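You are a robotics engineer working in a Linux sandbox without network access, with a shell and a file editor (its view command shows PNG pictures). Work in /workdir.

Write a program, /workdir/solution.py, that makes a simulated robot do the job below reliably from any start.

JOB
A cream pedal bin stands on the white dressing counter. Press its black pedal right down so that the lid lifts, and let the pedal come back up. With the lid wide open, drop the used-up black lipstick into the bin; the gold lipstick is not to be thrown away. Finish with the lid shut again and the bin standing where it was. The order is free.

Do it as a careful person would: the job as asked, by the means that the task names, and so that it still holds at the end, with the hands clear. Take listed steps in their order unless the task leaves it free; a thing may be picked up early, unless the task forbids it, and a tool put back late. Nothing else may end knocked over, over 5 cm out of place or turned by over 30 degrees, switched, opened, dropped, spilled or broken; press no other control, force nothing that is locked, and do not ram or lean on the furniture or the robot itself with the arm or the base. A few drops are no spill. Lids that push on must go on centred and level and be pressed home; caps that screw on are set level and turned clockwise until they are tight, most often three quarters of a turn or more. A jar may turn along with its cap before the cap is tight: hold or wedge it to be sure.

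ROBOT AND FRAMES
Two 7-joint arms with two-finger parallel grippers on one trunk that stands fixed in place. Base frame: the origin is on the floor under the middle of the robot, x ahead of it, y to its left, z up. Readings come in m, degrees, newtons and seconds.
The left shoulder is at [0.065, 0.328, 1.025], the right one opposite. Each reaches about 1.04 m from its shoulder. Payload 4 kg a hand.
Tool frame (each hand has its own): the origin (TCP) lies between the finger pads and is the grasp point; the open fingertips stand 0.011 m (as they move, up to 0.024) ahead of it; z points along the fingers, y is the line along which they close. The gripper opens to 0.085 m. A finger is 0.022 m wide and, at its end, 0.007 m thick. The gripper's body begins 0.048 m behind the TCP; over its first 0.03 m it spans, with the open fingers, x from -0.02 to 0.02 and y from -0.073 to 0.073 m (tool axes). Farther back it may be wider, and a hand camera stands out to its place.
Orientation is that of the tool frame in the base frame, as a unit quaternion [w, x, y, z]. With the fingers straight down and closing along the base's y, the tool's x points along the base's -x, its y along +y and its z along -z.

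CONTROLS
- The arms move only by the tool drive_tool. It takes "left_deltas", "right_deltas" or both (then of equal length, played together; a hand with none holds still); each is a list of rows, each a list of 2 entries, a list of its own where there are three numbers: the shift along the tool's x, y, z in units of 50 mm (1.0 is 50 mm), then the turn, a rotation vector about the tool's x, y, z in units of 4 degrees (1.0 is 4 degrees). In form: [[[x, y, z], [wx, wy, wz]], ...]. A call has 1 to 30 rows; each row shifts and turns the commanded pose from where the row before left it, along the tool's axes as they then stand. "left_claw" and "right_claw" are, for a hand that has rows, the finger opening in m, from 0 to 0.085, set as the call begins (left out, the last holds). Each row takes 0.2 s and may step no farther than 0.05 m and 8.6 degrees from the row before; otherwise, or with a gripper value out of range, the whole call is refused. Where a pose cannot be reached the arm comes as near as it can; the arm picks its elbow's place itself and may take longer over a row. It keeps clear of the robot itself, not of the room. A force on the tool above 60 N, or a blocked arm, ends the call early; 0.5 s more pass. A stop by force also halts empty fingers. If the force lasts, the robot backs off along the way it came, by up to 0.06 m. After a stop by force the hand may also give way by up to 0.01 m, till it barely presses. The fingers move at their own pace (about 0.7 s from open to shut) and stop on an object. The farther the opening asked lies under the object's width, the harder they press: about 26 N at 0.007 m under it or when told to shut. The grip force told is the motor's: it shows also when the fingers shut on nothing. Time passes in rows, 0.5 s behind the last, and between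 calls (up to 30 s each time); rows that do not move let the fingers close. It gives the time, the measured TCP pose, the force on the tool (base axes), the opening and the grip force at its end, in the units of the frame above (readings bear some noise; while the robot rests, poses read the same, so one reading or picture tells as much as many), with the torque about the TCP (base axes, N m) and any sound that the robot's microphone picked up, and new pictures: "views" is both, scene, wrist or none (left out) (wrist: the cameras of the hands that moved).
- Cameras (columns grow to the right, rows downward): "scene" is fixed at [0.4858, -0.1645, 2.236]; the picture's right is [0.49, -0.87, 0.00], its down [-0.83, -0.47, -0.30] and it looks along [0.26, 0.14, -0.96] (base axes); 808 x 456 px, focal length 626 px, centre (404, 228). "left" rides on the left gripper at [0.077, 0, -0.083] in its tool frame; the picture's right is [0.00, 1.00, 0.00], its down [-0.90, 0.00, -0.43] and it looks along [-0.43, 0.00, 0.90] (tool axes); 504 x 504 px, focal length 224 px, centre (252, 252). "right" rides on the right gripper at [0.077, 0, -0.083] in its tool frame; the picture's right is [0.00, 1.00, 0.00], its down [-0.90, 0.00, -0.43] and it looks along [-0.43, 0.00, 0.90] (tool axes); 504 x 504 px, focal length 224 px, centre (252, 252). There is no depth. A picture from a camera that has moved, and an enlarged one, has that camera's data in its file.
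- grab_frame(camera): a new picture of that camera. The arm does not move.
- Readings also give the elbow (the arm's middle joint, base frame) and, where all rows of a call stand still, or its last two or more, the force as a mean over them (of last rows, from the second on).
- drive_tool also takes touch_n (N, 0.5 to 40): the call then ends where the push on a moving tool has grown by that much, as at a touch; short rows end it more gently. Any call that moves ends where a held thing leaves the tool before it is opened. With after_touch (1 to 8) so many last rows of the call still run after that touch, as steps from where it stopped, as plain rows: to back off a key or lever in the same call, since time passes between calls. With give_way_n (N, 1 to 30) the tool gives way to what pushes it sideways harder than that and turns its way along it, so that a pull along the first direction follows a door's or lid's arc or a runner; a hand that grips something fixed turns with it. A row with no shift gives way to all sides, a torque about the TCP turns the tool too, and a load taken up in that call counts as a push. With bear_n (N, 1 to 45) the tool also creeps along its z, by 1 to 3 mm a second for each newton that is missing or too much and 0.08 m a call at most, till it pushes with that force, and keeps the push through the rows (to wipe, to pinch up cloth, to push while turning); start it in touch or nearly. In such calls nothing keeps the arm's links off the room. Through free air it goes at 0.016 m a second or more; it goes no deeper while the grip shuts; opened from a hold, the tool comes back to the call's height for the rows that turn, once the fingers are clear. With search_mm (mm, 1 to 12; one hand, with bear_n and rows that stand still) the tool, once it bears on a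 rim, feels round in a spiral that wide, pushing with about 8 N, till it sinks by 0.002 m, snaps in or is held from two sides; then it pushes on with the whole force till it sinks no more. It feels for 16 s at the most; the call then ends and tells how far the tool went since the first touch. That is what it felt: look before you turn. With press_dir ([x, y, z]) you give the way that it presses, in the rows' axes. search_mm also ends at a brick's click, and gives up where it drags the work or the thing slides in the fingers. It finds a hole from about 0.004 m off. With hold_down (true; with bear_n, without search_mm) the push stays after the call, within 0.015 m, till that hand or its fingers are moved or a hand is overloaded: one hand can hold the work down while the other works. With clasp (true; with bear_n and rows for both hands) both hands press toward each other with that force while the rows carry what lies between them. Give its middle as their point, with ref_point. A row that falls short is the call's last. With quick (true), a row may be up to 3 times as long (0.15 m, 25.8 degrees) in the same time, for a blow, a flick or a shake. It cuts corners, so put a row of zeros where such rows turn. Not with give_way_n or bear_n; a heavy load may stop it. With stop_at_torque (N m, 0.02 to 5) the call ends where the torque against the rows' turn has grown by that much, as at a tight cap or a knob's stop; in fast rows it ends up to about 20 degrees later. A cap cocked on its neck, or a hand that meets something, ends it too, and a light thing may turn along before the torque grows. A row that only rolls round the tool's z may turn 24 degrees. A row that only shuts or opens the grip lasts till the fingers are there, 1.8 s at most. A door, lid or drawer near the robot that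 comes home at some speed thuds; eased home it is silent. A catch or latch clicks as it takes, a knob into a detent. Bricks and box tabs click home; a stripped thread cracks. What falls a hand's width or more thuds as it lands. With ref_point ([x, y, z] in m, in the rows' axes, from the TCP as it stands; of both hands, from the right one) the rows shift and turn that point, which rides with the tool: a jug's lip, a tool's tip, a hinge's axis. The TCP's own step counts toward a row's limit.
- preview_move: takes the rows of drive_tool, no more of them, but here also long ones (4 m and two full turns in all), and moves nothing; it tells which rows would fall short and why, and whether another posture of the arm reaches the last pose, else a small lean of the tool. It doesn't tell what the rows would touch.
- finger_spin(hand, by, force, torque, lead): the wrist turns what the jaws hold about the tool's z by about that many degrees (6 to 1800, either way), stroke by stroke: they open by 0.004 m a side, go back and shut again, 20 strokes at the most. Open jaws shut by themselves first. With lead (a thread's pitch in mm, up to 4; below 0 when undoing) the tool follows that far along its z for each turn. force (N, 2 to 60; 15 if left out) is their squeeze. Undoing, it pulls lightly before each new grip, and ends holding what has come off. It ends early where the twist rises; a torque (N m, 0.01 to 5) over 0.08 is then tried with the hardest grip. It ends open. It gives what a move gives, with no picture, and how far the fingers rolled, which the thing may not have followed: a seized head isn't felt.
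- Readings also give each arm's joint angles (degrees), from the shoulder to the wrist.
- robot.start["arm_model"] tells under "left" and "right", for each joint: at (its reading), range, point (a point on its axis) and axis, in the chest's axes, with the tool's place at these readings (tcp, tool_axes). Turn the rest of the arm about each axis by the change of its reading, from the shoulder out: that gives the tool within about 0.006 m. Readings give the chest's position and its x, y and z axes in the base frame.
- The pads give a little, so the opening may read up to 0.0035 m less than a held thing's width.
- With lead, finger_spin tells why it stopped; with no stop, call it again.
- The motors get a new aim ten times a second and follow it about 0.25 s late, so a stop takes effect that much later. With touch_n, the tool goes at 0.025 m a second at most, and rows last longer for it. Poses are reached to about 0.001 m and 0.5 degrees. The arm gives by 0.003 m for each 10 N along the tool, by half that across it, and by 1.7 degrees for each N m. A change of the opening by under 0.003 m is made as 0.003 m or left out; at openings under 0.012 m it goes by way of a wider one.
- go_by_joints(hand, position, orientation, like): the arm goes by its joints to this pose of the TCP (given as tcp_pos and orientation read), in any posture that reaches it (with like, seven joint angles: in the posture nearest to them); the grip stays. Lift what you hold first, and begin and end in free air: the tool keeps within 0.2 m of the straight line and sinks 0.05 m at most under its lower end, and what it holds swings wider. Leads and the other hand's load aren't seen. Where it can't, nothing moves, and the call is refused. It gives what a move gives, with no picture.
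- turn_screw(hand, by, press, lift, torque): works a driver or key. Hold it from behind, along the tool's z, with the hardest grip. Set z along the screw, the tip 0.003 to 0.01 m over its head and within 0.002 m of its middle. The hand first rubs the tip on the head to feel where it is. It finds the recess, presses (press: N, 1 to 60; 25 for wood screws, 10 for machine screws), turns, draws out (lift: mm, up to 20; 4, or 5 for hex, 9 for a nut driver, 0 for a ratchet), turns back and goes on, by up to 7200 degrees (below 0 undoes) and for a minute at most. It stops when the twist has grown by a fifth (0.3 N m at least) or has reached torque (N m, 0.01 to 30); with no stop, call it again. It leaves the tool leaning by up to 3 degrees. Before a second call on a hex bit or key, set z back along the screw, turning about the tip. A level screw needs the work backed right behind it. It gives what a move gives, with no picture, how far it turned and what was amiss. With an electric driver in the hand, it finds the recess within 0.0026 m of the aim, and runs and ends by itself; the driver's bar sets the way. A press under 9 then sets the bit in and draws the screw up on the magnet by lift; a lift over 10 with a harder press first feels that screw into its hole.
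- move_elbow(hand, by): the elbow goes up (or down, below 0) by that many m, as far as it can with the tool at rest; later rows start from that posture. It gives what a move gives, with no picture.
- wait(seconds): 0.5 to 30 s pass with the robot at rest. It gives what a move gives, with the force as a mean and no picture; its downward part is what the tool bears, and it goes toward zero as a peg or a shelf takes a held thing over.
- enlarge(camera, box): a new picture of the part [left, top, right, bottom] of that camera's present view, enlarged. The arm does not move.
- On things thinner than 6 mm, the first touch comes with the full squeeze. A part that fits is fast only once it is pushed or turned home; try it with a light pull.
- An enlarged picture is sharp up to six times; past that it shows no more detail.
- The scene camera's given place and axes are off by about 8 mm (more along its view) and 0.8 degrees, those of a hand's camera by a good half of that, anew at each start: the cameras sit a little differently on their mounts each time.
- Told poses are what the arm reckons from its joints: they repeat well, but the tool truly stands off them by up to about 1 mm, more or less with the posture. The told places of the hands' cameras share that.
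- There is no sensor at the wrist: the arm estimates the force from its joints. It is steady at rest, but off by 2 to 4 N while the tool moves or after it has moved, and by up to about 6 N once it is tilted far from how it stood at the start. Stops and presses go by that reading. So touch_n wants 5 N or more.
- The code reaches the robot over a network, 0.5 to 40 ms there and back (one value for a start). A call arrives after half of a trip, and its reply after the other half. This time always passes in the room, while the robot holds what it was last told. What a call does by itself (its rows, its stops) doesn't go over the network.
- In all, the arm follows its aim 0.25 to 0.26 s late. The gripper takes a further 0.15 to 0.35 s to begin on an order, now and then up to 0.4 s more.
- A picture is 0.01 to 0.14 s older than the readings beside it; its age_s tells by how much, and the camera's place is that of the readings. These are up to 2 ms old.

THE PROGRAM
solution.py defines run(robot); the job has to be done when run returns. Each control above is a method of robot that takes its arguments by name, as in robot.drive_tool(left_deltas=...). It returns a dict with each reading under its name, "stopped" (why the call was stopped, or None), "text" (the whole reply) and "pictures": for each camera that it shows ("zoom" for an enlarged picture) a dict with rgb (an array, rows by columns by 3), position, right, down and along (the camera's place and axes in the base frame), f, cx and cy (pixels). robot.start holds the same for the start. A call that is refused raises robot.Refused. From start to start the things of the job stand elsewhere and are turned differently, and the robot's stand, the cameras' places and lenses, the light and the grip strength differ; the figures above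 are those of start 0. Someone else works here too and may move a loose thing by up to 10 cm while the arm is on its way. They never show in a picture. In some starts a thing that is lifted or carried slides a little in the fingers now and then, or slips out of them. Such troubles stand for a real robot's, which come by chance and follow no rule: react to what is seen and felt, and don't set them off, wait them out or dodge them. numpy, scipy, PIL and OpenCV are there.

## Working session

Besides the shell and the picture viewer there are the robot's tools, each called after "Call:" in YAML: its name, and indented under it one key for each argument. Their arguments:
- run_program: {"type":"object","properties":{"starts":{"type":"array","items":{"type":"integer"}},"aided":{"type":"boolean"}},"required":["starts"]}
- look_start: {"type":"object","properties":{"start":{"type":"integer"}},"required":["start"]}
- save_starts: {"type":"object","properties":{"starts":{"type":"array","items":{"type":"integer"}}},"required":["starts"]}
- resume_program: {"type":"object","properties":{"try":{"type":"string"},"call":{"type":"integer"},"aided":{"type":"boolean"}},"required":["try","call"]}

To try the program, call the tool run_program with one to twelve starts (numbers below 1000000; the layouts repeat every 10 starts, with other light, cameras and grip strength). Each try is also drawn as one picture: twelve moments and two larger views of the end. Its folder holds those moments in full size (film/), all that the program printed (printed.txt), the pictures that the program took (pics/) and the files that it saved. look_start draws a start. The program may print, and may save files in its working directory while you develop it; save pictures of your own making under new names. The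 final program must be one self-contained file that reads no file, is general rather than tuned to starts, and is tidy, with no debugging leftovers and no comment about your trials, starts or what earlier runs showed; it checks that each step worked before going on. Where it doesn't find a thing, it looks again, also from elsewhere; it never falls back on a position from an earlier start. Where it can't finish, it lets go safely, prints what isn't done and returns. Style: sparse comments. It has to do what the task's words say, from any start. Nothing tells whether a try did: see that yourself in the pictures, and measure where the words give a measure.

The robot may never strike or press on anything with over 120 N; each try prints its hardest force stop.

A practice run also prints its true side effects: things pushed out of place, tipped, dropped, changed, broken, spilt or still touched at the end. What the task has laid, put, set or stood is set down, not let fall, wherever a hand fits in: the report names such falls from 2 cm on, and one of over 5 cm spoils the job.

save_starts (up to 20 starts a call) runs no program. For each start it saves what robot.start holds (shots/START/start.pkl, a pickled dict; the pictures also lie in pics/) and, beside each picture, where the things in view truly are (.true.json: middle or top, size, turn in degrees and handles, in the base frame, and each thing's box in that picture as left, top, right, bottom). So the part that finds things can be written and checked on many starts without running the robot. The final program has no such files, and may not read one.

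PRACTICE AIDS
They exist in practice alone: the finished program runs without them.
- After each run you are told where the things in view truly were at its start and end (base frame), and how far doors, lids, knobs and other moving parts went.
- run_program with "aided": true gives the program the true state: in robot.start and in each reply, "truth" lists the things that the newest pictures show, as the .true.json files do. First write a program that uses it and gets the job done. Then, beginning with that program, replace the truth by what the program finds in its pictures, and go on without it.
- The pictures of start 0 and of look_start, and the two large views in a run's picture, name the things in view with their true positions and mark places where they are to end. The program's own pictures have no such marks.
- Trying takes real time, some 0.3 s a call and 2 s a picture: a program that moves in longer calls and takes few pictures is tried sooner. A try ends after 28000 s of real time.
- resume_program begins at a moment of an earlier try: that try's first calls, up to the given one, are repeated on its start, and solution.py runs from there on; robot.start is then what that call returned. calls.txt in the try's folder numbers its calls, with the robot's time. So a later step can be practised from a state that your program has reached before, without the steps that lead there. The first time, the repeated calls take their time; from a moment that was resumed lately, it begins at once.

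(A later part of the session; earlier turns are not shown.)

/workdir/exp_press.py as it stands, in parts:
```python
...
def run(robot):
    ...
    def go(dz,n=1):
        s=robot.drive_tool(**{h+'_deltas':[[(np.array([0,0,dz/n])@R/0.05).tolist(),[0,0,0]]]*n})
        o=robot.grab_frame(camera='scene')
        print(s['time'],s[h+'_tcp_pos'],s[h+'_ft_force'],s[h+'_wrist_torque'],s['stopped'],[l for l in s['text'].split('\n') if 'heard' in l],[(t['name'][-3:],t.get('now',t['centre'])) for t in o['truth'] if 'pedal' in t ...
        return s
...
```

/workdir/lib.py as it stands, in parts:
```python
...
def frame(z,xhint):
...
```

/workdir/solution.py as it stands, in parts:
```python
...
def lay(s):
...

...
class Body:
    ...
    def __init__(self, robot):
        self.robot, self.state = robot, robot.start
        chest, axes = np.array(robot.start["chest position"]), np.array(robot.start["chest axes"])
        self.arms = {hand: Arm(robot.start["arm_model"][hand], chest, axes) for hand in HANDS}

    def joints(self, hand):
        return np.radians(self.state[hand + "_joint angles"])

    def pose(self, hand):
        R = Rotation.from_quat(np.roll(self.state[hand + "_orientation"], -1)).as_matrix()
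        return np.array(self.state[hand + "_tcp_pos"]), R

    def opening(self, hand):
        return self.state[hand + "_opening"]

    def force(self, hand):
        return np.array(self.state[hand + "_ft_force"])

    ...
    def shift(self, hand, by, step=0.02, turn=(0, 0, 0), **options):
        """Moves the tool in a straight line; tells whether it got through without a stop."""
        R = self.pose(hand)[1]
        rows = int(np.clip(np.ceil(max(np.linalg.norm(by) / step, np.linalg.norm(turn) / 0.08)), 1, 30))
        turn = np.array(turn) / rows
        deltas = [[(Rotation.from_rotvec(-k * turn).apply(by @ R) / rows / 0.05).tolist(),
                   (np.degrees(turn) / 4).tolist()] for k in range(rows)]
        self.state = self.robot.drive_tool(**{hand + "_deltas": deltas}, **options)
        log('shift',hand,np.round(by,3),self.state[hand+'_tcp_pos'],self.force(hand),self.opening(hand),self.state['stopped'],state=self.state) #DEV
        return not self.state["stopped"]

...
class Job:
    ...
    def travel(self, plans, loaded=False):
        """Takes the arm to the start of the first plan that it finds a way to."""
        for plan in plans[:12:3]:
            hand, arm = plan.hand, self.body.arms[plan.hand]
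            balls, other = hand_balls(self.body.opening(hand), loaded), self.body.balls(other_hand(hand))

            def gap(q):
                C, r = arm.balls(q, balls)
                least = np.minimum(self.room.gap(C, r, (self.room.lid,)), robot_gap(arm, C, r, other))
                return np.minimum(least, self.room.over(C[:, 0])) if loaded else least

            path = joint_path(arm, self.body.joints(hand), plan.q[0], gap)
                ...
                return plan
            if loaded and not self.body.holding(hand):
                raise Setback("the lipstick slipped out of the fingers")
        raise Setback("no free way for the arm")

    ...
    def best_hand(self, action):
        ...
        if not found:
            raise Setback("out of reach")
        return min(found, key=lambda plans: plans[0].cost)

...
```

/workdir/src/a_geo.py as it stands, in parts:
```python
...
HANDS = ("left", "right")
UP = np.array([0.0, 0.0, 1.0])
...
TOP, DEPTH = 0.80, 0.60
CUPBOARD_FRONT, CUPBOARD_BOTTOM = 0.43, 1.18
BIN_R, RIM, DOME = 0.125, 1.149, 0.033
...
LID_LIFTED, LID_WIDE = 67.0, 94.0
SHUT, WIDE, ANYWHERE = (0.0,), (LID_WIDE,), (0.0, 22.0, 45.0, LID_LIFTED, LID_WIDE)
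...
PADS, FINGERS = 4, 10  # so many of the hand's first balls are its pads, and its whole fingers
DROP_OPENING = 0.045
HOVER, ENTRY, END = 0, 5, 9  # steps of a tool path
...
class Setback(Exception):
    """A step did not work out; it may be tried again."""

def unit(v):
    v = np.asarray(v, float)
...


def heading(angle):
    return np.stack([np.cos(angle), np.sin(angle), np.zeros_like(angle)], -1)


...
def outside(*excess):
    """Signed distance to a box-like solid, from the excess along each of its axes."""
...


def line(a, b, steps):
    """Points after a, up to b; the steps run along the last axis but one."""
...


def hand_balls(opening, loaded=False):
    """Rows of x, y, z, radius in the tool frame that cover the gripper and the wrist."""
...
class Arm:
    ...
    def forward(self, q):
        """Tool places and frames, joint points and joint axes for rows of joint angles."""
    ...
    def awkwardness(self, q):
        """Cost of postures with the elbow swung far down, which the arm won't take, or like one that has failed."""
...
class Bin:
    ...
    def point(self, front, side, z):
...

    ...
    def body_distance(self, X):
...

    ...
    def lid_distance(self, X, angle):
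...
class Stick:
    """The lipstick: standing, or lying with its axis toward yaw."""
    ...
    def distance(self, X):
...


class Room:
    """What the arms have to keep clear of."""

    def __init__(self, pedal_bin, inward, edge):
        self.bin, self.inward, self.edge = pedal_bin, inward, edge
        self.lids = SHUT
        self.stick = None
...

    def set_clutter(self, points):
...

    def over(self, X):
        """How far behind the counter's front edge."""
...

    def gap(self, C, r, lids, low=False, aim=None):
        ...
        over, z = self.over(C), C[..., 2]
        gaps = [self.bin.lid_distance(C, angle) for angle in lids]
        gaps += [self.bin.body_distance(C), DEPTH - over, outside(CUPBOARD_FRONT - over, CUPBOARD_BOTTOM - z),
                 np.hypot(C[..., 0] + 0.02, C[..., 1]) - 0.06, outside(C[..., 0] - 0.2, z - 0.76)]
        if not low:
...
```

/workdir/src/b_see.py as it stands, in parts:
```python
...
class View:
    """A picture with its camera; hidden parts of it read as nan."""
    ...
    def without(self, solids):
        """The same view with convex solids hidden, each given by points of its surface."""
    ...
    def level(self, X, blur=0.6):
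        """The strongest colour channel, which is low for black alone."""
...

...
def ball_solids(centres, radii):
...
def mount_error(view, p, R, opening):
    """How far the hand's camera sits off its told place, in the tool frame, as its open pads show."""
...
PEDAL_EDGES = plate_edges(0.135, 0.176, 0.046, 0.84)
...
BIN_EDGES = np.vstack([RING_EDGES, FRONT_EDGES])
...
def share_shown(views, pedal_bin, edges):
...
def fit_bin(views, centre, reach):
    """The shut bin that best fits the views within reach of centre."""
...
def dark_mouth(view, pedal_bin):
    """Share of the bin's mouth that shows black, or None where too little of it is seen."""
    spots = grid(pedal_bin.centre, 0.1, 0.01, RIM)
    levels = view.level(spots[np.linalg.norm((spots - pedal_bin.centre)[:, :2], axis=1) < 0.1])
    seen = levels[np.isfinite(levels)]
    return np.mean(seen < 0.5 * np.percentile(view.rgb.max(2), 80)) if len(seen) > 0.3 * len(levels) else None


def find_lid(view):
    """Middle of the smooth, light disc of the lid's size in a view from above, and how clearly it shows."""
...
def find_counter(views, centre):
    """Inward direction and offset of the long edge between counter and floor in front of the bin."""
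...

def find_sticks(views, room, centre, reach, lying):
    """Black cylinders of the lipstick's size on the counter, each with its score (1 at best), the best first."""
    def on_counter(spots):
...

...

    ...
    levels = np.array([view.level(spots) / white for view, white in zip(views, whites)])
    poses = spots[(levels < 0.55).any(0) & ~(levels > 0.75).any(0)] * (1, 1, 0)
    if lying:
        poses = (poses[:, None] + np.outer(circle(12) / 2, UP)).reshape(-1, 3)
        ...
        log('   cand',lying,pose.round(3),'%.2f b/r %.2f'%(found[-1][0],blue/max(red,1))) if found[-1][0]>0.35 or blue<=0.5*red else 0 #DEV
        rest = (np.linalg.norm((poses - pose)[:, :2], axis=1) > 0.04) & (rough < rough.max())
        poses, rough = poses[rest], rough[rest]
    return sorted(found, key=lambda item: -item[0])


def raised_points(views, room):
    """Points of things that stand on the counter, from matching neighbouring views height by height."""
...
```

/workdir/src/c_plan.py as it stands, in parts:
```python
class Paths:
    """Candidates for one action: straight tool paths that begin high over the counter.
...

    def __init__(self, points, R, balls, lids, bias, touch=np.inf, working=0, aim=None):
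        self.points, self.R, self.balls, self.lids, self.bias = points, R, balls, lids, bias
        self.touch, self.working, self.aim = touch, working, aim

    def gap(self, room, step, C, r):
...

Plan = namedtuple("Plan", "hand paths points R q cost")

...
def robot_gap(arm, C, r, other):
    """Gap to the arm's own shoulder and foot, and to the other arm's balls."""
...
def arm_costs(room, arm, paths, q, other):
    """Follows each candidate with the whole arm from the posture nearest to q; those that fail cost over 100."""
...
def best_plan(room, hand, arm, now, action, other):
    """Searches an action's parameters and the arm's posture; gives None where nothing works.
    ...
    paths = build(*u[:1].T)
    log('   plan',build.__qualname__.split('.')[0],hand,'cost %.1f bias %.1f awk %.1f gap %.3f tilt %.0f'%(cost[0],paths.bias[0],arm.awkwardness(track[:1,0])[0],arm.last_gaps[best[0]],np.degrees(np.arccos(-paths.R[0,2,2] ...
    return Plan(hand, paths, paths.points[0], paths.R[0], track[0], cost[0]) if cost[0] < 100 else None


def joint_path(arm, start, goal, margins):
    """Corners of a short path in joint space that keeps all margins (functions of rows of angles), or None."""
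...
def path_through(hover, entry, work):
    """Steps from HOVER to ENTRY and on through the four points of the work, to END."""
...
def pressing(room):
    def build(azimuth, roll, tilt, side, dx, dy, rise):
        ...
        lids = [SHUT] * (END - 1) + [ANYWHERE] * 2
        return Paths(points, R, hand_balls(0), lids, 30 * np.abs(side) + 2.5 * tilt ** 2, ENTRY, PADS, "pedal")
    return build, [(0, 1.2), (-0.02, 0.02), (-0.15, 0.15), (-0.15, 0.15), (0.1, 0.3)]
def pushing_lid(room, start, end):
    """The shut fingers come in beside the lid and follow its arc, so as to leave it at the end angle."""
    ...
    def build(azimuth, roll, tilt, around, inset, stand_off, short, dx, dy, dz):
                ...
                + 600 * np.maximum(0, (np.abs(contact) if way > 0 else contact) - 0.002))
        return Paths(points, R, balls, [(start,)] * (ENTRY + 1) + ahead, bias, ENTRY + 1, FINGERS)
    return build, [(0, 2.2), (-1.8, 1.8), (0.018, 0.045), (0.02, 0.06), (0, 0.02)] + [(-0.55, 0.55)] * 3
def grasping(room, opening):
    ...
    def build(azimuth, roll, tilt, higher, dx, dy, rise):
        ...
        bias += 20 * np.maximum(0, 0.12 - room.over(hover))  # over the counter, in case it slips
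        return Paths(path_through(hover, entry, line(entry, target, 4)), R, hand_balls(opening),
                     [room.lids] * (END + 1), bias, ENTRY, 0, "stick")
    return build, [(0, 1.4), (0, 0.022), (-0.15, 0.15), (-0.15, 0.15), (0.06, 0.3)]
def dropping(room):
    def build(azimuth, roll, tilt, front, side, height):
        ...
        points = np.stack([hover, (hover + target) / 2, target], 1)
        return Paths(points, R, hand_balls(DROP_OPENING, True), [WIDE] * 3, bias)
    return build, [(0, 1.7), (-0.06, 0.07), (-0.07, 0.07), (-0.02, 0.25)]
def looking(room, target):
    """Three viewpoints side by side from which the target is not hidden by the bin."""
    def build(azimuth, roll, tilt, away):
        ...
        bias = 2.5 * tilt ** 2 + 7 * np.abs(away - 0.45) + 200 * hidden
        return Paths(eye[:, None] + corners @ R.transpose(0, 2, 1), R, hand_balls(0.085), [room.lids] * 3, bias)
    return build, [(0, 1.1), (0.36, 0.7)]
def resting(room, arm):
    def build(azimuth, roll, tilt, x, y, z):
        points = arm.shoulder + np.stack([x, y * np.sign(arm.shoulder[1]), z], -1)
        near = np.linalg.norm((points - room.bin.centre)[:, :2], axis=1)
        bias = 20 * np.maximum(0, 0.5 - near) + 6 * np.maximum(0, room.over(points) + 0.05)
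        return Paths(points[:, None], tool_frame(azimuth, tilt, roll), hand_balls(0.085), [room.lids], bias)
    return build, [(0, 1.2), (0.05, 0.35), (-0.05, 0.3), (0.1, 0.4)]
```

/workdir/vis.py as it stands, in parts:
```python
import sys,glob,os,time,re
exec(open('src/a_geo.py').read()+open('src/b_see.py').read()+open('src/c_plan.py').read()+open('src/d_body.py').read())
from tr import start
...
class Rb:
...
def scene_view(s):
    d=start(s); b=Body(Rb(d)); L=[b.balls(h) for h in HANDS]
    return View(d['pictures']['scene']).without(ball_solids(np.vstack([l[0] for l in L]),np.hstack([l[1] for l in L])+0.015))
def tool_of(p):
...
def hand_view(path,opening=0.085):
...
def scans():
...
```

```bash
cd /workdir && python - <<'E'
c=open('src/c_plan.py').read()
c=c.replace('''    def __init__(self, points, R, balls, lids, bias, touch=np.inf, working=0, aim=None):
        self.points, self.R, self.balls, self.lids, self.bias = points, R, balls, lids, bias
''','''    def __init__(self, points, R, opening, lids, bias, touch=np.inf, working=0, aim=None, loaded=False):
        self.points, self.R, self.opening, self.lids, self.bias = points, R, opening, lids, bias
        self.balls = hand_balls(opening, loaded)
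''')
c=c.replace('"hand paths points R q cost"','"hand action paths points R q cost"').replace('Plan(hand, paths, paths.points[0]','Plan(hand, action, paths, paths.points[0]')
c=c.replace('Paths(points, R, hand_balls(0), lids,','Paths(points, R, 0.0, lids,').replace('Paths(points, R, balls, [(start,)]','Paths(points, R, 0.0, [(start,)]')
c=c.replace('''        return Paths(path_through(hover, entry, line(entry, target, 4)), R, hand_balls(opening),
                     [room.lids] * (END + 1), bias, ENTRY, 0, "stick")''','''        points = path_through(hover, entry, line(entry, target, 4))
        return Paths(points, R, opening, [room.lids] * (END + 1), bias, ENTRY, 0, "stick")''')
c=c.replace('Paths(points, R, hand_balls(DROP_OPENING, True), [WIDE] * 3, bias)','Paths(points, R, DROP_OPENING, [WIDE] * 3, bias, loaded=True)')
c=c.replace('R, hand_balls(0.085), [room.lids] * 3','R, 0.085, [room.lids] * 3').replace('roll), hand_balls(0.085), [room.lids]','roll), 0.085, [room.lids]')
open('src/c_plan.py','w').write(c)
a=open('src/a_geo.py').read()
a=a.replace('''    def __init__(self, pedal_bin, inward, edge):
        self.bin, self.inward, self.edge = pedal_bin, inward, edge
''','''    def __init__(self, pedal_bin, inward, edge, doubt=0.0):
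        self.bin, self.inward, self.edge, self.doubt = pedal_bin, inward, edge, doubt
''').replace('''        gaps = [self.bin.lid_distance(C, angle) for angle in lids]
        gaps += [self.bin.body_distance(C), DEPTH - over, outside(CUPBOARD_FRONT - over, CUPBOARD_BOTTOM - z),
''','''        parts = [self.bin.body_distance(C)] + [self.bin.lid_distance(C, angle) for angle in lids]
        gaps = [np.minimum.reduce(parts) - self.doubt, DEPTH - over, outside(CUPBOARD_FRONT - over, CUPBOARD_BOTTOM - z),
''').replace('''                 np.hypot(C[..., 0] + 0.02''','''                np.hypot(C[..., 0] + 0.02''')
a=a.replace('''def heading(angle):''','''def apart(a, b):
    """Distance as seen from above."""
    return np.linalg.norm((a - b)[..., :2], axis=-1)


def heading(angle):''')
open('src/a_geo.py','w').write(a)
b=open('src/b_see.py').read()
b=b.replace('def find_sticks(views, room, centre, reach, lying):\n    """Black cylinders of the lipstick\'s size on the counter, each with its score (1 at best), the best first."""',
 'def find_sticks(views, room, centre, reach, lying, earlier=None):\n    """Black cylinders of the lipstick\'s size with their scores (1 at best), but for any that an earlier view shows."""')
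b=b.replace('''    poses = spots[(levels < 0.55).any(0) & ~(levels > 0.75).any(0)] * (1, 1, 0)
''','''    dark = (levels < 0.55).any(0) & ~(levels > 0.75).any(0)
    if earlier:
        dark &= ~(earlier.level(spots) < 0.65 * whites[0])
    poses = spots[dark] * (1, 1, 0)
''').replace('''    return sorted(found, key=lambda item: -item[0])
''','''    return found
''').replace('(np.linalg.norm((poses - pose)[:, :2], axis=1) > 0.04)','(apart(poses, pose) > 0.04)').replace('np.linalg.norm((spots - pedal_bin.centre)[:, :2], axis=1) < 0.1','apart(spots, pedal_bin.centre) < 0.1').replace('seen < 0.5 * np.percentile','seen < 0.42 * np.percentile')
open('src/b_see.py','w').write(b)
c=open('src/c_plan.py').read()
c=c.replace('''        near = np.linalg.norm((points - room.bin.centre)[:, :2], axis=1)
        bias = 20 * np.maximum(0, 0.5 - near) +''','''        bias = 20 * np.maximum(0, 0.5 - apart(points, room.bin.centre)) +''')
open('src/c_plan.py','w').write(c)
E
cat > src/d_body.py <<'E'


def other_hand(hand):
    return HANDS[1 - HANDS.index(hand)]


class Body:
    """The robot's controls and cameras, in terms of the base frame."""

    def __init__(self, robot):
        self.robot, self.state = robot, robot.start
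        chest, axes = np.array(robot.start["chest position"]), np.array(robot.start["chest axes"])
        self.arms = {hand: Arm(robot.start["arm_model"][hand], chest, axes) for hand in HANDS}
        self.offsets = {hand: mount_error(View(robot.start["pictures"][hand]), *self.pose(hand), self.opening(hand))
                        for hand in HANDS}
        self.offsets["scene"] = np.zeros(3)

    def joints(self, hand):
        return np.radians(self.state[hand + "_joint angles"])

    def pose(self, hand):
        R = Rotation.from_quat(np.roll(self.state[hand + "_orientation"], -1)).as_matrix()
        return np.array(self.state[hand + "_tcp_pos"]), R

    def opening(self, hand):
        return self.state[hand + "_opening"]

    def holding(self, hand):
        return 0.014 < self.opening(hand) < 0.027

    def balls(self, hand, q=None):
        C, r = self.arms[hand].balls((self.joints(hand) if q is None else q)[None], hand_balls(self.opening(hand)))
        return C[0], r

    def view(self, camera):
        """A new picture, without the parts that the robot hides."""
        offset, solids = self.offsets[camera], []
        for hand in HANDS:
            centres, radii = self.balls(hand)
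            if hand == camera:
                offset, in_sight = self.pose(hand)[1] @ offset, np.r_[:FINGERS + 2, -8:0]
                solids += list(ball_solids(centres[in_sight], radii[in_sight]))
            else:
                solids += list(ball_solids(centres, radii + 0.012))
        return View(self.robot.grab_frame(camera=camera)["pictures"][camera], offset).without(solids)

    def wait(self, seconds):
        self.state = self.robot.wait(seconds=seconds)
        log('wait',state=self.state) if 'heard' in self.state['text'] else 0 #DEV

    def grip(self, hand, opening):
        self.state = self.robot.drive_tool(**{hand + "_deltas": [[[0, 0, 0], [0, 0, 0]]], hand + "_claw": opening})
        log('grip',hand,opening,self.opening(hand),state=self.state) #DEV
        self.wait(0.5)

    def shift(self, hand, by, step=0.02, turn=(0, 0, 0), **options):
        """Moves the tool in a straight line; tells whether it got through without a stop."""
        R = self.pose(hand)[1]
        rows = int(np.clip(np.ceil(max(np.linalg.norm(by) / step, np.linalg.norm(turn) / 0.08)), 1, 30))
        turn = np.array(turn) / rows
        deltas = [[(Rotation.from_rotvec(-k * turn).apply(by @ R) / rows / 0.05).tolist(),
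                   (np.degrees(turn) / 4).tolist()] for k in range(rows)]
        self.state = self.robot.drive_tool(**{hand + "_deltas": deltas}, **options)
        log('shift',hand,np.round(by,3),self.state[hand+'_tcp_pos'],self.state[hand+'_ft_force'],self.state[hand+'_wrist_torque'],self.opening(hand),self.state['stopped'],state=self.state) #DEV
        return not self.state["stopped"]

    def slide(self, hand, p, R, step=0.02, **options):
        p0, R0 = self.pose(hand)
        return self.shift(hand, p - p0, step, Rotation.from_matrix(R0.T @ R).as_rotvec(), **options)

    def swing(self, hand, goal):
        """Goes by the joints, in short legs that keep the tool near their chords; shuns a posture that fails."""
        arm, start = self.arms[hand], self.joints(hand)
        p, R = arm.forward(line(start, goal, 12))[:2]
        sag = line(self.pose(hand)[0], p[-1], 12) - p
        curved = np.linalg.norm(sag, axis=1).max() > 0.06 or sag[:, 2].max() > 0.03
        if (np.abs(goal - start) * [1, 1, 1, 1, 1, 1, 0.4]).max() > (0.3 if curved else 0.8):
            return self.swing(hand, (start + goal) / 2) and self.swing(hand, goal)
        orientation = np.roll(Rotation.from_matrix(R[-1]).as_quat(), 1).tolist()
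        try:
            self.state = self.robot.go_by_joints(hand=hand, position=p[-1].tolist(), orientation=orientation,
                                                 like=np.degrees(goal).tolist())
            log('swing',hand,np.degrees(goal).round(),'off',np.degrees(self.joints(hand)-goal).round(),'awk %.1f'%arm.awkwardness(goal[None])[0],self.opening(hand),self.state['stopped'],state=self.state) #DEV
            if not self.state["stopped"] and np.abs(self.joints(hand) - goal).max() < 0.3:
                return True
        except self.robot.Refused:
            log('REFUSED',hand,np.degrees(start).round(),np.degrees(goal).round()) #DEV
            pass
        arm.shunned.append(goal)
        return False


def cheapest(plans):
    return min(filter(None, plans), key=lambda plan: plan.cost, default=None)


class Pilot:
    """Plans actions and brings the arms to them."""

    def __init__(self, body):
        self.body, self.room = body, None
        self.idle = set()  # hands that stand out over the counter and may be taken back
        self.loaded = None

    def plan(self, hand, action, other=None, now=None):
        if other is None and other_hand(hand) not in self.idle:
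            other = self.body.balls(other_hand(hand))
        now = self.body.joints(hand) if now is None else now
        return best_plan(self.room, hand, self.body.arms[hand], now, action, other)

    def choose(self, action, hands=HANDS):
        return cheapest(self.plan(hand, action) for hand in hands)

    def travel(self, plan):
        """Takes the arm to the plan's start; tells whether the plan holds for the posture that it arrives in."""
        body, room, hand = self.body, self.room, plan.hand
        arm, other = body.arms[hand], body.balls(other_hand(hand))
        balls = hand_balls(body.opening(hand), hand == self.loaded)

        def clear(q):
            C, r = arm.balls(q, balls)
            return np.minimum(room.gap(C, r, room.lids), robot_gap(arm, C, r, other))

        def over_counter(q):
            return room.over(arm.forward(q)[0]) - 0.04

        path = hand == self.loaded and joint_path(arm, body.joints(hand), plan.q[HOVER], [clear, over_counter])
        path = path or joint_path(arm, body.joints(hand), plan.q[HOVER], [clear])
        log('travel',hand,plan.action[0].__qualname__.split('.')[0],'cost %.1f'%plan.cost,path and len(path)) #DEV
        if path:
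            all(body.swing(hand, q) for q in path[1:])
            self.check_load()
            p, R = body.pose(hand)
            if np.linalg.norm(p - plan.points[HOVER]) < 0.01 and np.linalg.norm(R - plan.R) < 0.06:
                if arm_costs(room, arm, plan.paths, body.joints(hand)[None], other)[0][0] < plan.cost + 2:
                    return True
        else:
            arm.shunned.append(plan.q[HOVER])
        log('TRAVEL FAILED') #DEV
        return False

    def reach(self, plan):
        """Goes to the start of the plan, or of another one for the same hand and action, and gives that."""
        if not plan:
            raise Setback("out of reach")
        body, hand, action, opening = self.body, plan.hand, plan.action, plan.paths.opening
        if other_hand(hand) in self.idle:
            self.park(other_hand(hand))
        self.idle.add(hand)
        if body.opening(hand) > opening + 0.003 and hand != self.loaded:
            body.grip(hand, opening)
        for tries in range(5):
            plan = self.plan(hand, action) if tries else plan
            if plan and self.travel(plan):
                if body.opening(hand) < opening - 0.003 and hand != self.loaded:
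                    body.grip(hand, opening)
                return plan
        raise Setback("no free way for the arm")

    def park(self, *hands):
        """Takes idle hands back beside the trunk."""
        for hand in hands:
            for _ in range(4):
                if hand in self.idle:
                    plan = self.plan(hand, resting(self.room, self.body.arms[hand]), self.body.balls(other_hand(hand)))
                    if plan and self.travel(plan):
                        self.idle.remove(hand)

    def follow(self, plan, *steps, offset=0.0, **options):
        """Moves through steps of the plan; tells whether the tool got to each."""
        for step in steps:
            goal = plan.points[step] + offset
            self.body.slide(plan.hand, goal, plan.R, **options)
            if self.body.state["stopped"] or np.linalg.norm(self.body.pose(plan.hand)[0] - goal) > 0.008:
                return False
        return True

    def withdraw(self, plan, step=0.02):
        self.follow(plan, ENTRY, step=step)
        self.follow(plan, HOVER) or self.follow(plan, HOVER)

    def check_load(self):
        if self.loaded:
            if self.body.state["stopped"]:
                self.body.wait(1)
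            if not self.body.holding(self.loaded):
                self.loaded = None
                raise Slip("the lipstick slipped out of the fingers")
E
cat > src/e_job.py <<'E'


class Job:
    def __init__(self, robot):
        self.body = Body(robot)
        self.pilot = Pilot(self.body)
        self.first_scene = None
        self.hints = []  # places where the lipstick may be, with their likelihoods
        self.fumbled = False

    @property
    def room(self):
        return self.pilot.room

    def scan(self, target):
        """Three views of the target from a hand, or none if no hand gets there."""
        plan = self.pilot.choose(looking(self.room, target))
        if not plan:
            return []
        plan = self.pilot.reach(plan)
        views = [self.body.view(plan.hand)]
        for step in (1, 2):
            self.pilot.follow(plan, step)
            views.append(self.body.view(plan.hand))
        return views

    def note_clutter(self, views, target):
        room = self.room
        points = np.vstack([room.points[apart(room.points, target) > 0.16], raised_points(views, room)])
        room.set_clutter(points[room.stick.distance(points) > 0.018] if room.stick else points)

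    def spot_bin(self):
        """The bin as the scene camera shows it, with the hands out of the way; failing that, as the hands' cameras do."""
        body = self.body
        for back, aside in [(0, 0)] if self.room else [(0.12, 0), (0, 0.15)]:
            self.pilot.park(*HANDS)
            for hand in HANDS if back or aside else ():
                body.shift(hand, np.array([-back, aside * np.sign(body.pose(hand)[0][1]), 0]), 0.03)
            scene = body.view("scene")
            centre, clearness = find_lid(scene)
            log('lid',centre,clearness) #DEV
            if clearness > 0.38:
                return fit_bin([scene], centre, 0.006), [scene]
        for hand in () if self.room else HANDS:
            body.shift(hand, UP * 0.1, turn=np.array([0, -0.4, 0]) @ body.pose(hand)[1])
        views = [body.view(hand) for hand in HANDS] + [body.view("scene")]
        found = fit_bin(views, (0.7, 0.0), (0.4, 0.7))
        if share_shown(views, found, BIN_EDGES) < 0.3:
            raise Setback("the bin is not to be seen")
        return found, views

    def survey(self):
        """Finds the bin and the counter, and takes a close look at the pedal and what stands round it."""
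        rough, first_views = self.spot_bin()
        scene = first_views[-1]
        self.pilot.room = Room(rough, *find_counter(first_views, rough.centre), doubt=0.025)
        target = rough.pedal
        for turn in (2.1, -2.1, 0, 0):
            views = self.scan(target)
            found = fit_bin(views, rough.centre, 0.045) if views else rough
            log('bin',rough.pose,found.pose,views and (share_shown(views, found, BIN_EDGES),share_shown(views, found, PEDAL_EDGES))) #DEV
            if views and share_shown(views, found, BIN_EDGES) > 0.3 and share_shown(views, found, PEDAL_EDGES) > 0.35:
                if apart(found.pedal, target) < 0.1:
                    break
                target = found.pedal
            else:
                target = Bin(*rough.pose + UP * turn).pedal
        else:
            raise Setback("the pedal is not to be seen")
        self.body.offsets["scene"] += found.centre - rough.centre
        scene.eye += found.centre - rough.centre
        self.pilot.room = Room(found, *find_counter(views + [scene], found.centre))
        log('counter',self.room.inward,self.room.edge) #DEV
        self.first_scene = self.first_scene or scene
        self.add_hints([scene])
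        self.add_hints(views)
        self.note_clutter(views, target)

    def lid_open(self):
        """With the pedal up the lid stands either shut or wide open, and then the mouth shows black."""
        room = self.room
        dark = dark_mouth(self.body.view("scene"), room.bin)
        if dark is None:
            self.pilot.park(*HANDS)
            dark = dark_mouth(self.body.view("scene"), room.bin)
        for view in self.scan(room.bin.point(0, 0, RIM + 0.05)) if dark is None else ():
            dark = dark_mouth(view, room.bin) if dark is None else dark
        log('dark mouth',dark) #DEV
        if dark is None:
            raise Setback("the lid is not to be seen")
        room.lids = WIDE if dark > 0.25 else SHUT
        return room.lids == WIDE

    def check_bin(self, hand):
        views, known = [self.body.view(hand), self.body.view("scene")], self.room.bin
        found = fit_bin(views, known.centre, 0.11)
        gain = share_shown(views, found, BIN_EDGES) - share_shown(views, known, BIN_EDGES)
        log('check bin',found.pose-known.pose,gain) #DEV
        if gain > 0.15 and apart(found.pedal, known.pedal) > 0.015:
            self.room.bin, self.room.doubt = found, 0.015
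            raise Setback("the bin has been moved")

    def press(self, plan):
        """Presses the pedal until it stops, which has to be at its full depth."""
        body, hand, bottom = self.body, plan.hand, plan.points[END]
        if self.pilot.follow(plan, ENTRY):
            body.slide(hand, bottom + UP * 0.004, plan.R, step=0.004, touch_n=35)
            for _ in range(16):
                before = body.pose(hand)[0][2]
                body.shift(hand, -UP * 0.0025)
                z, force = body.pose(hand)[0][2], body.state[hand + "_ft_force"][2]
                stalled = before - z < 0.001
                log('press',z-bottom[2],force) #DEV
                if stalled and force > 4 and abs(z - bottom[2]) < 0.004:
                    return
                if force > 48 or z < bottom[2] - 0.007 or np.linalg.norm(body.state[hand + "_wrist_torque"]) > 2:
                    break
        body.arms[hand].shunned.append(plan.q[HOVER])
        raise Setback("the pedal did not go right down")

    def push_lid(self, plan):
        plan = self.pilot.reach(plan)
        if self.pilot.follow(plan, ENTRY):
            self.pilot.follow(plan, ENTRY + 2, END, step=0.008, touch_n=9)
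            self.body.wait(1)
        self.pilot.withdraw(plan)
        return plan

    def open_lid(self):
        """One hand presses the pedal; the other tips the lifted lid back to where it stays by itself."""
        pilot = self.pilot
        self.survey()
        room = self.room
        widen, options = pushing_lid(room, LID_LIFTED, 91), []
        for hand in HANDS:
            press = pilot.plan(hand, pressing(room))
            push = press and pilot.plan(other_hand(hand), widen, self.body.balls(hand, press.q[END]))
            options.append(push and press._replace(cost=press.cost + push.cost))
        press = pilot.reach(cheapest(options))
        self.check_bin(press.hand)
        helper = other_hand(press.hand)
        pilot.idle.discard(press.hand)
        try:
            self.press(press)
            dev_truth(self) #DEV
            room.lids = (LID_LIFTED,)
            push = self.push_lid(pilot.plan(helper, widen))
            room.lids = (LID_LIFTED, LID_WIDE)
        finally:
            pilot.park(helper)
            pilot.withdraw(press, 0.005)
            pilot.idle.add(press.hand)
            room.lids = ANYWHERE
        if not self.lid_open():
            self.body.arms[helper].shunned.append(push.q[HOVER])
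            raise Setback("the lid did not stay open")

    def sticks(self, views, centre, reach, earlier=None):
        found = find_sticks(views, self.room, centre, reach, False)
        if self.fumbled:
            found += [(score - 0.1, stick) for score, stick in find_sticks(views, self.room, centre, reach, True, earlier)]
        return sorted(found, key=lambda item: -item[0])

    def add_hints(self, views, earlier=None):
        self.hints += [(score, stick.centre) for score, stick in self.sticks(views, self.room.bin.centre, 0.8, earlier)
                       if score > 0.45]

    def find_lipstick(self):
        """Looks closely at one likely place after another, and beside the bin where the scene camera can't see."""
        room, tried = self.room, []
        room.stick = None
        self.add_hints([self.body.view("scene")], self.first_scene)
        beside = room.bin.centre + room.inward * (0.17 - room.over(room.bin.centre)) + UP * TOP
        self.hints += [(0.6, beside + np.cross(UP, room.inward) * along) for along in (0.27, -0.27, 0.55, -0.55)]
        while self.hints and len(tried) < 8:
            target = max(self.hints, key=lambda hint: hint[0] - 0.4 * apart(hint[1], beside))[1]
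            log('look for stick at',target) #DEV
            tried.append(target)
            views = self.scan(target)
            if views:
                for score, stick in self.sticks(views, target, 0.11)[:1]:
                    if score > 0.6:
                        room.stick, self.hints = stick, [(0.9, stick.centre)]
                        log('STICK',stick.centre,stick.lying,stick.yaw,score) #DEV
                        return self.note_clutter(views, target)
                self.add_hints(views)
            self.hints = [hint for hint in self.hints if apart(np.array(tried), hint[1]).min() > 0.09]
        self.fumbled = True
        raise Setback("the black lipstick is not to be seen")

    def aim(self, plan):
        """How far the lipstick stands off its known place, as the hand sees it on its way in."""
        view, known = self.body.view(plan.hand), self.room.stick
        for score, stick in find_sticks([view], self.room, known.centre, 0.02, known.lying):
            log('aim',score,stick.centre-known.centre) #DEV
            if score > 0.45 and apart(stick.centre, known.centre) < 0.014:
                return stick.centre - known.centre
        self.hints += [(score + 0.3, stick.centre) for score, stick in self.sticks([view], known.centre, 0.15)]
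        raise Setback("the lipstick is not where it was")

    def pick(self, plan):
        pilot, body = self.pilot, self.body
        try:
            if not pilot.follow(plan, ENTRY):
                raise Setback("the hand did not get to the lipstick")
            offset = self.aim(plan)
            self.fumbled = True
            if not pilot.follow(plan, ENTRY + 1, END, offset=offset, step=0.01, touch_n=10):
                raise Setback("the hand met something on its way to the lipstick")
            body.grip(plan.hand, 0.0)
            if not body.holding(plan.hand):
                body.grip(plan.hand, plan.paths.opening)
                raise Setback("the fingers missed the lipstick")
            pilot.loaded = plan.hand
        except Setback:
            body.arms[plan.hand].shunned.append(plan.q[HOVER])
            raise
        finally:
            pilot.withdraw(plan)
        pilot.check_load()

    def put_back(self, plan):
        if any(self.pilot.travel(plan) for _ in range(3)):
            self.pilot.follow(plan, ENTRY)
            self.pilot.follow(plan, END, step=0.01, touch_n=7)
            self.body.grip(plan.hand, plan.paths.opening)
            self.pilot.loaded = None
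            self.pilot.withdraw(plan)

    def throw(self):
        pilot, body = self.pilot, self.body
        if self.room.lids != WIDE and not self.lid_open():
            self.open_lid()
        self.find_lipstick()
        room, options = self.room, []
        for hand in HANDS:
            grasp = pilot.plan(hand, grasping(room, 0.07))
            if not grasp or grasp.cost > 3:
                grasp = cheapest([grasp, pilot.plan(hand, grasping(room, 0.048))])
            drop = grasp and pilot.plan(hand, dropping(room), now=grasp.q[HOVER])
            options += [(grasp.cost + drop.cost, grasp, drop)] if drop else []
        if not options:
            raise Setback("the lipstick is out of reach")
        _, grasp, drop = min(options, key=lambda option: option[0])
        grasp = pilot.reach(grasp)
        hand = grasp.hand
        try:
            self.pick(grasp)
            drop = pilot.reach(drop)
            darks = [dark_mouth(body.view(camera), room.bin) for camera in (hand, "scene")]
            log('darks',darks) #DEV
            if max((dark for dark in darks if dark is not None), default=1) < 0.25:
                room.lids = SHUT
                raise Setback("the lid has fallen shut")
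            pilot.follow(drop, -1)
            pilot.check_load()
            dev_truth(self) #DEV
            body.grip(hand, DROP_OPENING)
            pilot.loaded = None
            pilot.follow(drop, HOVER)
        except Slip:
            self.hints.append((0.7, body.pose(hand)[0] * (1, 1, 0) + UP * TOP))
            if apart(body.pose(hand)[0], room.bin.centre) > BIN_R - 0.04:
                raise
        except Setback:
            if pilot.loaded:
                self.put_back(grasp)
            raise

    def shut_lid(self):
        """Tips the lid forward past its balance, from where it comes down by itself."""
        if self.room.lids == WIDE or self.lid_open():
            push = self.push_lid(self.pilot.choose(pushing_lid(self.room, LID_WIDE, 66)))
            self.room.lids = ANYWHERE
            self.pilot.park(*HANDS)
            if self.lid_open():
                self.body.arms[push.hand].shunned.append(push.q[HOVER])
                raise Setback("the lid stays open")


def attempt(what, step, tries):
    for _ in range(tries):
        try:
            step()
            return True
        except Setback as setback:
            print(f"{what}: {setback}")
    print(f"Not done: {what}.")
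    return False


def run(robot):
    job = Job(robot)
    if attempt("opening the lid", job.open_lid, 4):
        attempt("dropping the black lipstick into the bin", job.throw, 6)
    else:
        print("Not done: dropping the black lipstick into the bin.")
    if job.room:
        attempt("shutting the lid", job.shut_lid, 4)
        job.pilot.park(*HANDS)
E
python - <<'E'
a=open('/workdir/src/a_geo.py').read()
a=a.replace('''def unit(v):''','''class Slip(Setback):
    """The lipstick has left the fingers."""


def unit(v):''')
open('/workdir/src/a_geo.py','w').write(a)
E
cat > src/dev_log.py <<'E'

import time as _time
_t0=_time.time()
def log(*a,state=None):
    extra=''
    if state is not None:
        known=('time','left_','right_','chest','left j','right j')
        extra=' t=%s '%state['time']+' | '.join(l for l in state['text'].split('\n') if not l.startswith(known))
    with np.printoptions(precision=3,suppress=True,linewidth=200): print('[%3d]'%(_time.time()-_t0),*a,extra)
def dev_truth(job):
    if 'truth' in job.body.robot.start:
        o=job.body.robot.grab_frame(camera='scene')
        print('   TRUTH',[(t['name'],t.get('now',t['centre'])) for t in o.get('truth',[]) if 'pedal' in t['name'] or t['name']=='lipstick'])
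E
cat > build.sh <<'E'
#!/bin/bash
# build.sh dev | final
cd /workdir
if [ "$1" = final ]; then cat src/a_geo.py src/b_see.py src/c_plan.py src/d_body.py src/e_job.py | grep -v '#DEV' > solution.py
else cat src/a_geo.py src/dev_log.py src/b_see.py src/c_plan.py src/d_body.py src/e_job.py $2 > solution.py; fi
python -m py_compile solution.py && wc -l solution.py
E
chmod +x build.sh; ./build.sh dev
sed -i "s|exec(open('src/a_geo.py').read()+|exec(open('src/a_geo.py').read()+open('src/dev_log.py').read()+|" vis.py
cat > t19.py <<'E'
exec(open('vis.py').read())
S={(s,k):f for s,k,f in scans()}
for s in map(int,sys.argv[1:]):
    c,a,n,e,l=lay(s); room=Room(Bin(*c,a),n,e); body=Body(Rb(start(s)))
    room.set_clutter(raised_points([hand_view(x) for x in S[s,0]],room)); print('== layout',s,len(room.points))
    for h in HANDS:
        p=best_plan(room,h,body.arms[h],body.joints(h),pressing(room),None); o=other_hand(h)
        if p: best_plan(room,o,body.arms[o],body.joints(o),pushing_lid(room,LID_LIFTED,91),body.balls(h,p.q[END]))
    room.lids=WIDE; room.stick=Stick(*l[:2],0.,False); X=raised_points([hand_view(x) for x in S[s,1]],Room(Bin(*c,a),n,e)); room.set_clutter(X[room.stick.distance(X)>0.018])
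    for h in HANDS:
        P=lambda act: best_plan(room,h,body.arms[h],body.joints(h),act,None)
        P(looking(room,l)); P(grasping(room,0.07)); P(dropping(room)); P(pushing_lid(room,LID_WIDE,66))
E
export OMP_NUM_THREADS=1 OPENBLAS_NUM_THREADS=1; python t19.py 0 1 2 3 4 > o1 2>&1 & python t19.py 5 6 7 8 9 > o2 2>&1; wait; cat o1 o2
```

```text
1238 solution.py
== layout 0 1852
[  5]    plan pressing left cost 3.3 bias 2.2 awk 0.0 gap 0.037 tilt 47 
[  7]    plan pushing_lid right cost 0.9 bias 0.2 awk 0.0 gap 0.052 tilt 72 
[  9]    plan pressing right cost 3.0 bias 1.4 awk 0.0 gap 0.030 tilt 34 
[ 10]    plan pushing_lid left cost 1.4 bias 0.2 awk 0.0 gap 0.044 tilt 95 
[ 14]    plan looking left cost 0.8 bias 0.3 awk 0.0 gap 0.081 tilt 18 
[ 16]    plan grasping left cost 1.0 bias 0.3 awk 0.0 gap 0.046 tilt 16 
[ 17]    plan dropping left cost 2.0 bias 0.9 awk 0.0 gap 0.050 tilt 61 
[ 18]    plan pushing_lid left cost 118.9 bias 1.6 awk 0.0 gap -0.020 tilt 110 
[ 18]    plan looking right cost 1.1 bias 0.4 awk 0.0 gap 0.070 tilt 22 
[ 20]    plan grasping right cost 2.3 bias 0.7 awk 0.0 gap 0.032 tilt 33 
[ 20]    plan dropping right cost 1.8 bias 0.5 awk 0.0 gap 0.044 tilt 49 
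[ 21]    plan pushing_lid right cost 2.0 bias 0.7 awk 0.1 gap 0.037 tilt 94 
== layout 1 331
[ 26]    plan pressing left cost 3.1 bias 1.2 awk 0.0 gap 0.038 tilt 37 
[ 28]    plan pushing_lid right cost 0.6 bias 0.2 awk 0.0 gap 0.053 tilt 68 
[ 29]    plan pressing right cost 2.9 bias 0.7 awk 0.0 gap 0.025 tilt 28 
[ 30]    plan pushing_lid left cost 1.0 bias 0.3 awk 0.0 gap 0.050 tilt 75 
[ 34]    plan looking left cost 0.9 bias 0.6 awk 0.0 gap 0.065 tilt 28 
[ 36]    plan grasping left cost 1.1 bias 0.4 awk 0.0 gap 0.045 tilt 27 
[ 36]    plan dropping left cost 1.6 bias 0.7 awk 0.0 gap 0.051 tilt 50 
[ 38]    plan pushing_lid left cost 5.6 bias 1.9 awk 0.0 gap 0.022 tilt 95 
[ 38]    plan looking right cost 1.7 bias 0.9 awk 0.0 gap 0.050 tilt 34 
[ 40]    plan grasping right cost 3.5 bias 1.1 awk 0.0 gap 0.024 tilt 59 
[ 41]    plan dropping right cost 1.2 bias 0.7 awk 0.0 gap 0.046 tilt 35 
[ 42]    plan pushing_lid right cost 7.1 bias 1.8 awk 0.0 gap 0.016 tilt 100 
== layout 2 2030
[ 47]    plan pressing left cost 7.6 bias 1.9 awk 0.0 gap 0.009 tilt 46 
[ 48]    plan pushing_lid right cost 0.8 bias 0.3 awk 0.0 gap 0.048 tilt 65 
[ 52]    plan pressing right cost 3.6 bias 0.8 awk 0.0 gap 0.021 tilt 32 
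[ 54]    plan pushing_lid left cost 0.9 bias 0.3 awk 0.0 gap 0.047 tilt 82 
[ 58]    plan looking left cost 1.9 bias 1.3 awk 0.0 gap 0.123 tilt 40 
[ 62]    plan grasping left cost 2.1 bias 0.9 awk 0.0 gap 0.055 tilt 51 
[ 63]    plan dropping left cost 1.8 bias 0.6 awk 0.0 gap 0.046 tilt 55 
[ 64]    plan pushing_lid left cost 1.2 bias 0.4 awk 0.0 gap 0.052 tilt 86 
[ 65]    plan looking right cost 2.6 bias 1.8 awk 0.0 gap 0.050 tilt 46 
[ 69]    plan grasping right cost 3.6 bias 1.9 awk 0.0 gap 0.047 tilt 66 
[ 70]    plan dropping right cost 1.0 bias 0.5 awk 0.0 gap 0.047 tilt 33 
[ 71]    plan pushing_lid right cost 3.3 bias 1.9 awk 0.0 gap 0.038 tilt 86 
== layout 3 931
[ 77]    plan pressing left cost 3.4 bias 0.9 awk 0.0 gap 0.028 tilt 30 
[ 78]    plan pushing_lid right cost 0.8 bias 0.2 awk 0.0 gap 0.045 tilt 67 
[ 80]    plan pressing right cost 3.1 bias 1.1 awk 0.0 gap 0.028 tilt 37 
[ 82]    plan pushing_lid left cost 0.5 bias 0.2 awk 0.0 gap 0.057 tilt 66 
[ 85]    plan looking left cost 0.6 bias 0.1 awk 0.0 gap 0.070 tilt 14 
[ 87]    plan grasping left cost 6.3 bias 1.2 awk 0.0 gap 0.007 tilt 29 
[ 87]    plan dropping left cost 1.2 bias 0.6 awk 0.0 gap 0.049 tilt 34 
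[ 89]    plan pushing_lid left cost 7.8 bias 2.6 awk 0.0 gap 0.015 tilt 103 
[ 89]    plan looking right cost 1.0 bias 0.5 awk 0.0 gap 0.050 tilt 25 
[ 91]    plan grasping right cost 108.1 bias 1.5 awk 0.0 gap 0.001 tilt 38 
[ 91]    plan dropping right cost 1.1 bias 0.8 awk 0.0 gap 0.051 tilt 41 
[ 93]    plan pushing_lid right cost 1.2 bias 0.6 awk 0.0 gap 0.048 tilt 78 
== layout 4 2318
[ 99]    plan pressing left cost 3.3 bias 0.8 awk 0.0 gap 0.030 tilt 33 
[101]    plan pushing_lid right cost 6.7 bias 1.5 awk 0.0 gap 0.013 tilt 78 
[104]    plan pressing right cost 2.7 bias 1.1 awk 0.0 gap 0.030 tilt 35 
[105]    plan pushing_lid left cost 0.7 bias 0.3 awk 0.0 gap 0.048 tilt 53 
[109]    plan looking left cost 1.1 bias 0.6 awk 0.0 gap 0.056 tilt 26 
[111]    plan grasping left cost 1.2 bias 0.5 awk 0.0 gap 0.049 tilt 30 
[112]    plan dropping left cost 1.0 bias -0.1 awk 0.0 gap 0.042 tilt 32 
[113]    plan pushing_lid left cost 0.6 bias 0.2 awk 0.0 gap 0.049 tilt 71 
[113]    plan looking right cost 4.1 bias 2.6 awk 0.0 gap 0.063 tilt 55 
[116]    plan grasping right cost 201.8 bias 3.8 awk 0.0 gap -0.041 tilt 74 
[117]    plan dropping right cost 2.4 bias 1.1 awk 0.0 gap 0.046 tilt 71 
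[118]    plan pushing_lid right cost 7.6 bias 2.1 awk 0.0 gap 0.015 tilt 106 
== layout 5 1998
[  5]    plan pressing left cost 5.3 bias 1.5 awk 0.0 gap 0.017 tilt 40 
[  6]    plan pushing_lid right cost 0.8 bias 0.2 awk 0.0 gap 0.055 tilt 75 
[  8]    plan pressing right cost 5.3 bias 1.4 awk 0.0 gap 0.018 tilt 34 
[ 10]    plan pushing_lid left cost 0.9 bias 0.2 awk 0.0 gap 0.052 tilt 85 
[ 14]    plan looking left cost 1.9 bias 1.2 awk 0.0 gap 0.105 tilt 40 
[ 17]    plan grasping left cost 2.3 bias 1.0 awk 0.0 gap 0.056 tilt 59 
[ 18]    plan dropping left cost 1.9 bias 0.8 awk 0.0 gap 0.049 tilt 54 
[ 19]    plan pushing_lid left cost 1.2 bias 0.3 awk 0.0 gap 0.051 tilt 95 
[ 20]    plan looking right cost 3.1 bias 2.1 awk 0.0 gap 0.044 tilt 50 
[ 23]    plan grasping right cost 9.3 bias 3.5 awk 0.0 gap 0.028 tilt 80 
[ 24]    plan dropping right cost 1.4 bias 0.6 awk 0.0 gap 0.050 tilt 50 
[ 25]    plan pushing_lid right cost 3.3 bias 1.8 awk 0.0 gap 0.039 tilt 91 
== layout 6 1940
[ 30]    plan pressing left cost 2.3 bias 1.1 awk 0.0 gap 0.033 tilt 36 
[ 32]    plan pushing_lid right cost 0.9 bias 0.4 awk 0.0 gap 0.049 tilt 74 
[ 34]    plan pressing right cost 3.2 bias 1.9 awk 0.0 gap 0.034 tilt 46 
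[ 35]    plan pushing_lid left cost 0.9 bias 0.3 awk 0.0 gap 0.058 tilt 84 
[ 39]    plan looking left cost 0.6 bias 0.2 awk 0.0 gap 0.165 tilt 16 
[ 41]    plan grasping left cost 0.2 bias 0.0 awk 0.0 gap 0.050 tilt 0 
[ 42]    plan dropping left cost 1.9 bias 0.7 awk 0.0 gap 0.049 tilt 54 
[ 42]    plan pushing_lid left cost 11.6 bias 2.5 awk 0.0 gap 0.007 tilt 96 
[ 43]    plan looking right cost 1.2 bias 0.6 awk 0.0 gap 0.064 tilt 29 
[ 45]    plan grasping right cost 1.3 bias 0.6 awk 0.0 gap 0.041 tilt 40 
[ 45]    plan dropping right cost 1.9 bias 1.5 awk 0.0 gap 0.054 tilt 59 
[ 47]    plan pushing_lid right cost 1.5 bias 0.7 awk 0.0 gap 0.041 tilt 86 
== layout 7 856
[ 52]    plan pressing left cost 2.6 bias 1.5 awk 0.0 gap 0.036 tilt 41 
[ 53]    plan pushing_lid right cost 2.5 bias 0.6 awk 0.0 gap 0.041 tilt 93 
[ 55]    plan pressing right cost 2.2 bias 1.0 awk 0.0 gap 0.037 tilt 36 
[ 56]    plan pushing_lid left cost 0.5 bias 0.2 awk 0.0 gap 0.048 tilt 48 
[ 60]    plan looking left cost 0.5 bias 0.2 awk 0.0 gap 0.116 tilt 12 
[ 62]    plan grasping left cost 3.6 bias 0.3 awk 0.0 gap 0.032 tilt 9 
[ 63]    plan dropping left cost 0.5 bias 0.2 awk 0.0 gap 0.048 tilt 22 
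[ 64]    plan pushing_lid left cost 2.4 bias 0.9 awk 0.0 gap 0.032 tilt 64 
[ 64]    plan looking right cost 2.0 bias 1.1 awk 0.0 gap 0.058 tilt 35 
[ 66]    plan grasping right cost 6.1 bias 1.5 awk 0.0 gap 0.017 tilt 74 
[ 66]    plan dropping right cost 2.0 bias 0.8 awk 0.0 gap 0.045 tilt 58 
[ 67]    plan pushing_lid right cost 121.3 bias 2.2 awk 0.0 gap -0.025 tilt 102 
== layout 8 2039
[ 73]    plan pressing left cost 4.9 bias 2.0 awk 0.0 gap 0.022 tilt 44 
[ 74]    plan pushing_lid right cost 0.7 bias 0.2 awk 0.0 gap 0.047 tilt 72 
[ 77]    plan pressing right cost 3.1 bias 1.5 awk 0.0 gap 0.029 tilt 37 
[ 78]    plan pushing_lid left cost 1.1 bias 0.3 awk 0.0 gap 0.047 tilt 86 
[ 82]    plan looking left cost 2.2 bias 1.2 awk 0.0 gap 0.070 tilt 40 
[ 84]    plan grasping left cost 3.0 bias 1.7 awk 0.0 gap 0.047 tilt 71 
[ 85]    plan dropping left cost 2.2 bias 1.1 awk 0.0 gap 0.049 tilt 63 
[ 86]    plan pushing_lid left cost 1.6 bias 0.4 awk 0.0 gap 0.048 tilt 83 
[ 87]    plan looking right cost 2.7 bias 1.9 awk 0.0 gap 0.047 tilt 49 
[ 90]    plan grasping right cost 7.9 bias 1.6 awk 0.0 gap 0.014 tilt 77 
[ 90]    plan dropping right cost 1.4 bias 0.5 awk 0.0 gap 0.046 tilt 45 
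[ 91]    plan pushing_lid right cost 3.4 bias 1.5 awk 0.0 gap 0.033 tilt 90 
== layout 9 3576
[ 99]    plan pressing left cost 159.0 bias 4.2 awk 0.0 gap -0.083 tilt 69 
[106]    plan pressing right cost 5.4 bias 1.1 awk 0.0 gap 0.017 tilt 35 
[108]    plan pushing_lid left cost 10.3 bias 3.6 awk 0.0 gap 0.007 tilt 94 
[111]    plan looking left cost 2.0 bias 1.2 awk 0.0 gap 0.058 tilt 39 
[113]    plan grasping left cost 4.0 bias 1.2 awk 0.0 gap 0.025 tilt 66 
[114]    plan dropping left cost 6.1 bias 2.9 awk 0.0 gap 0.031 tilt 95 
[115]    plan pushing_lid left cost 0.6 bias 0.2 awk 0.0 gap 0.053 tilt 69 
[115]    plan looking right cost 2.3 bias 1.6 awk 0.0 gap 0.047 tilt 45 
[118]    plan grasping right cost 8.6 bias 2.1 awk 0.0 gap 0.008 tilt 79 
[118]    plan dropping right cost 1.0 bias 0.1 awk 0.0 gap 0.046 tilt 28 
[119]    plan pushing_lid right cost 0.5 bias 0.1 awk 0.0 gap 0.051 tilt 47 
```

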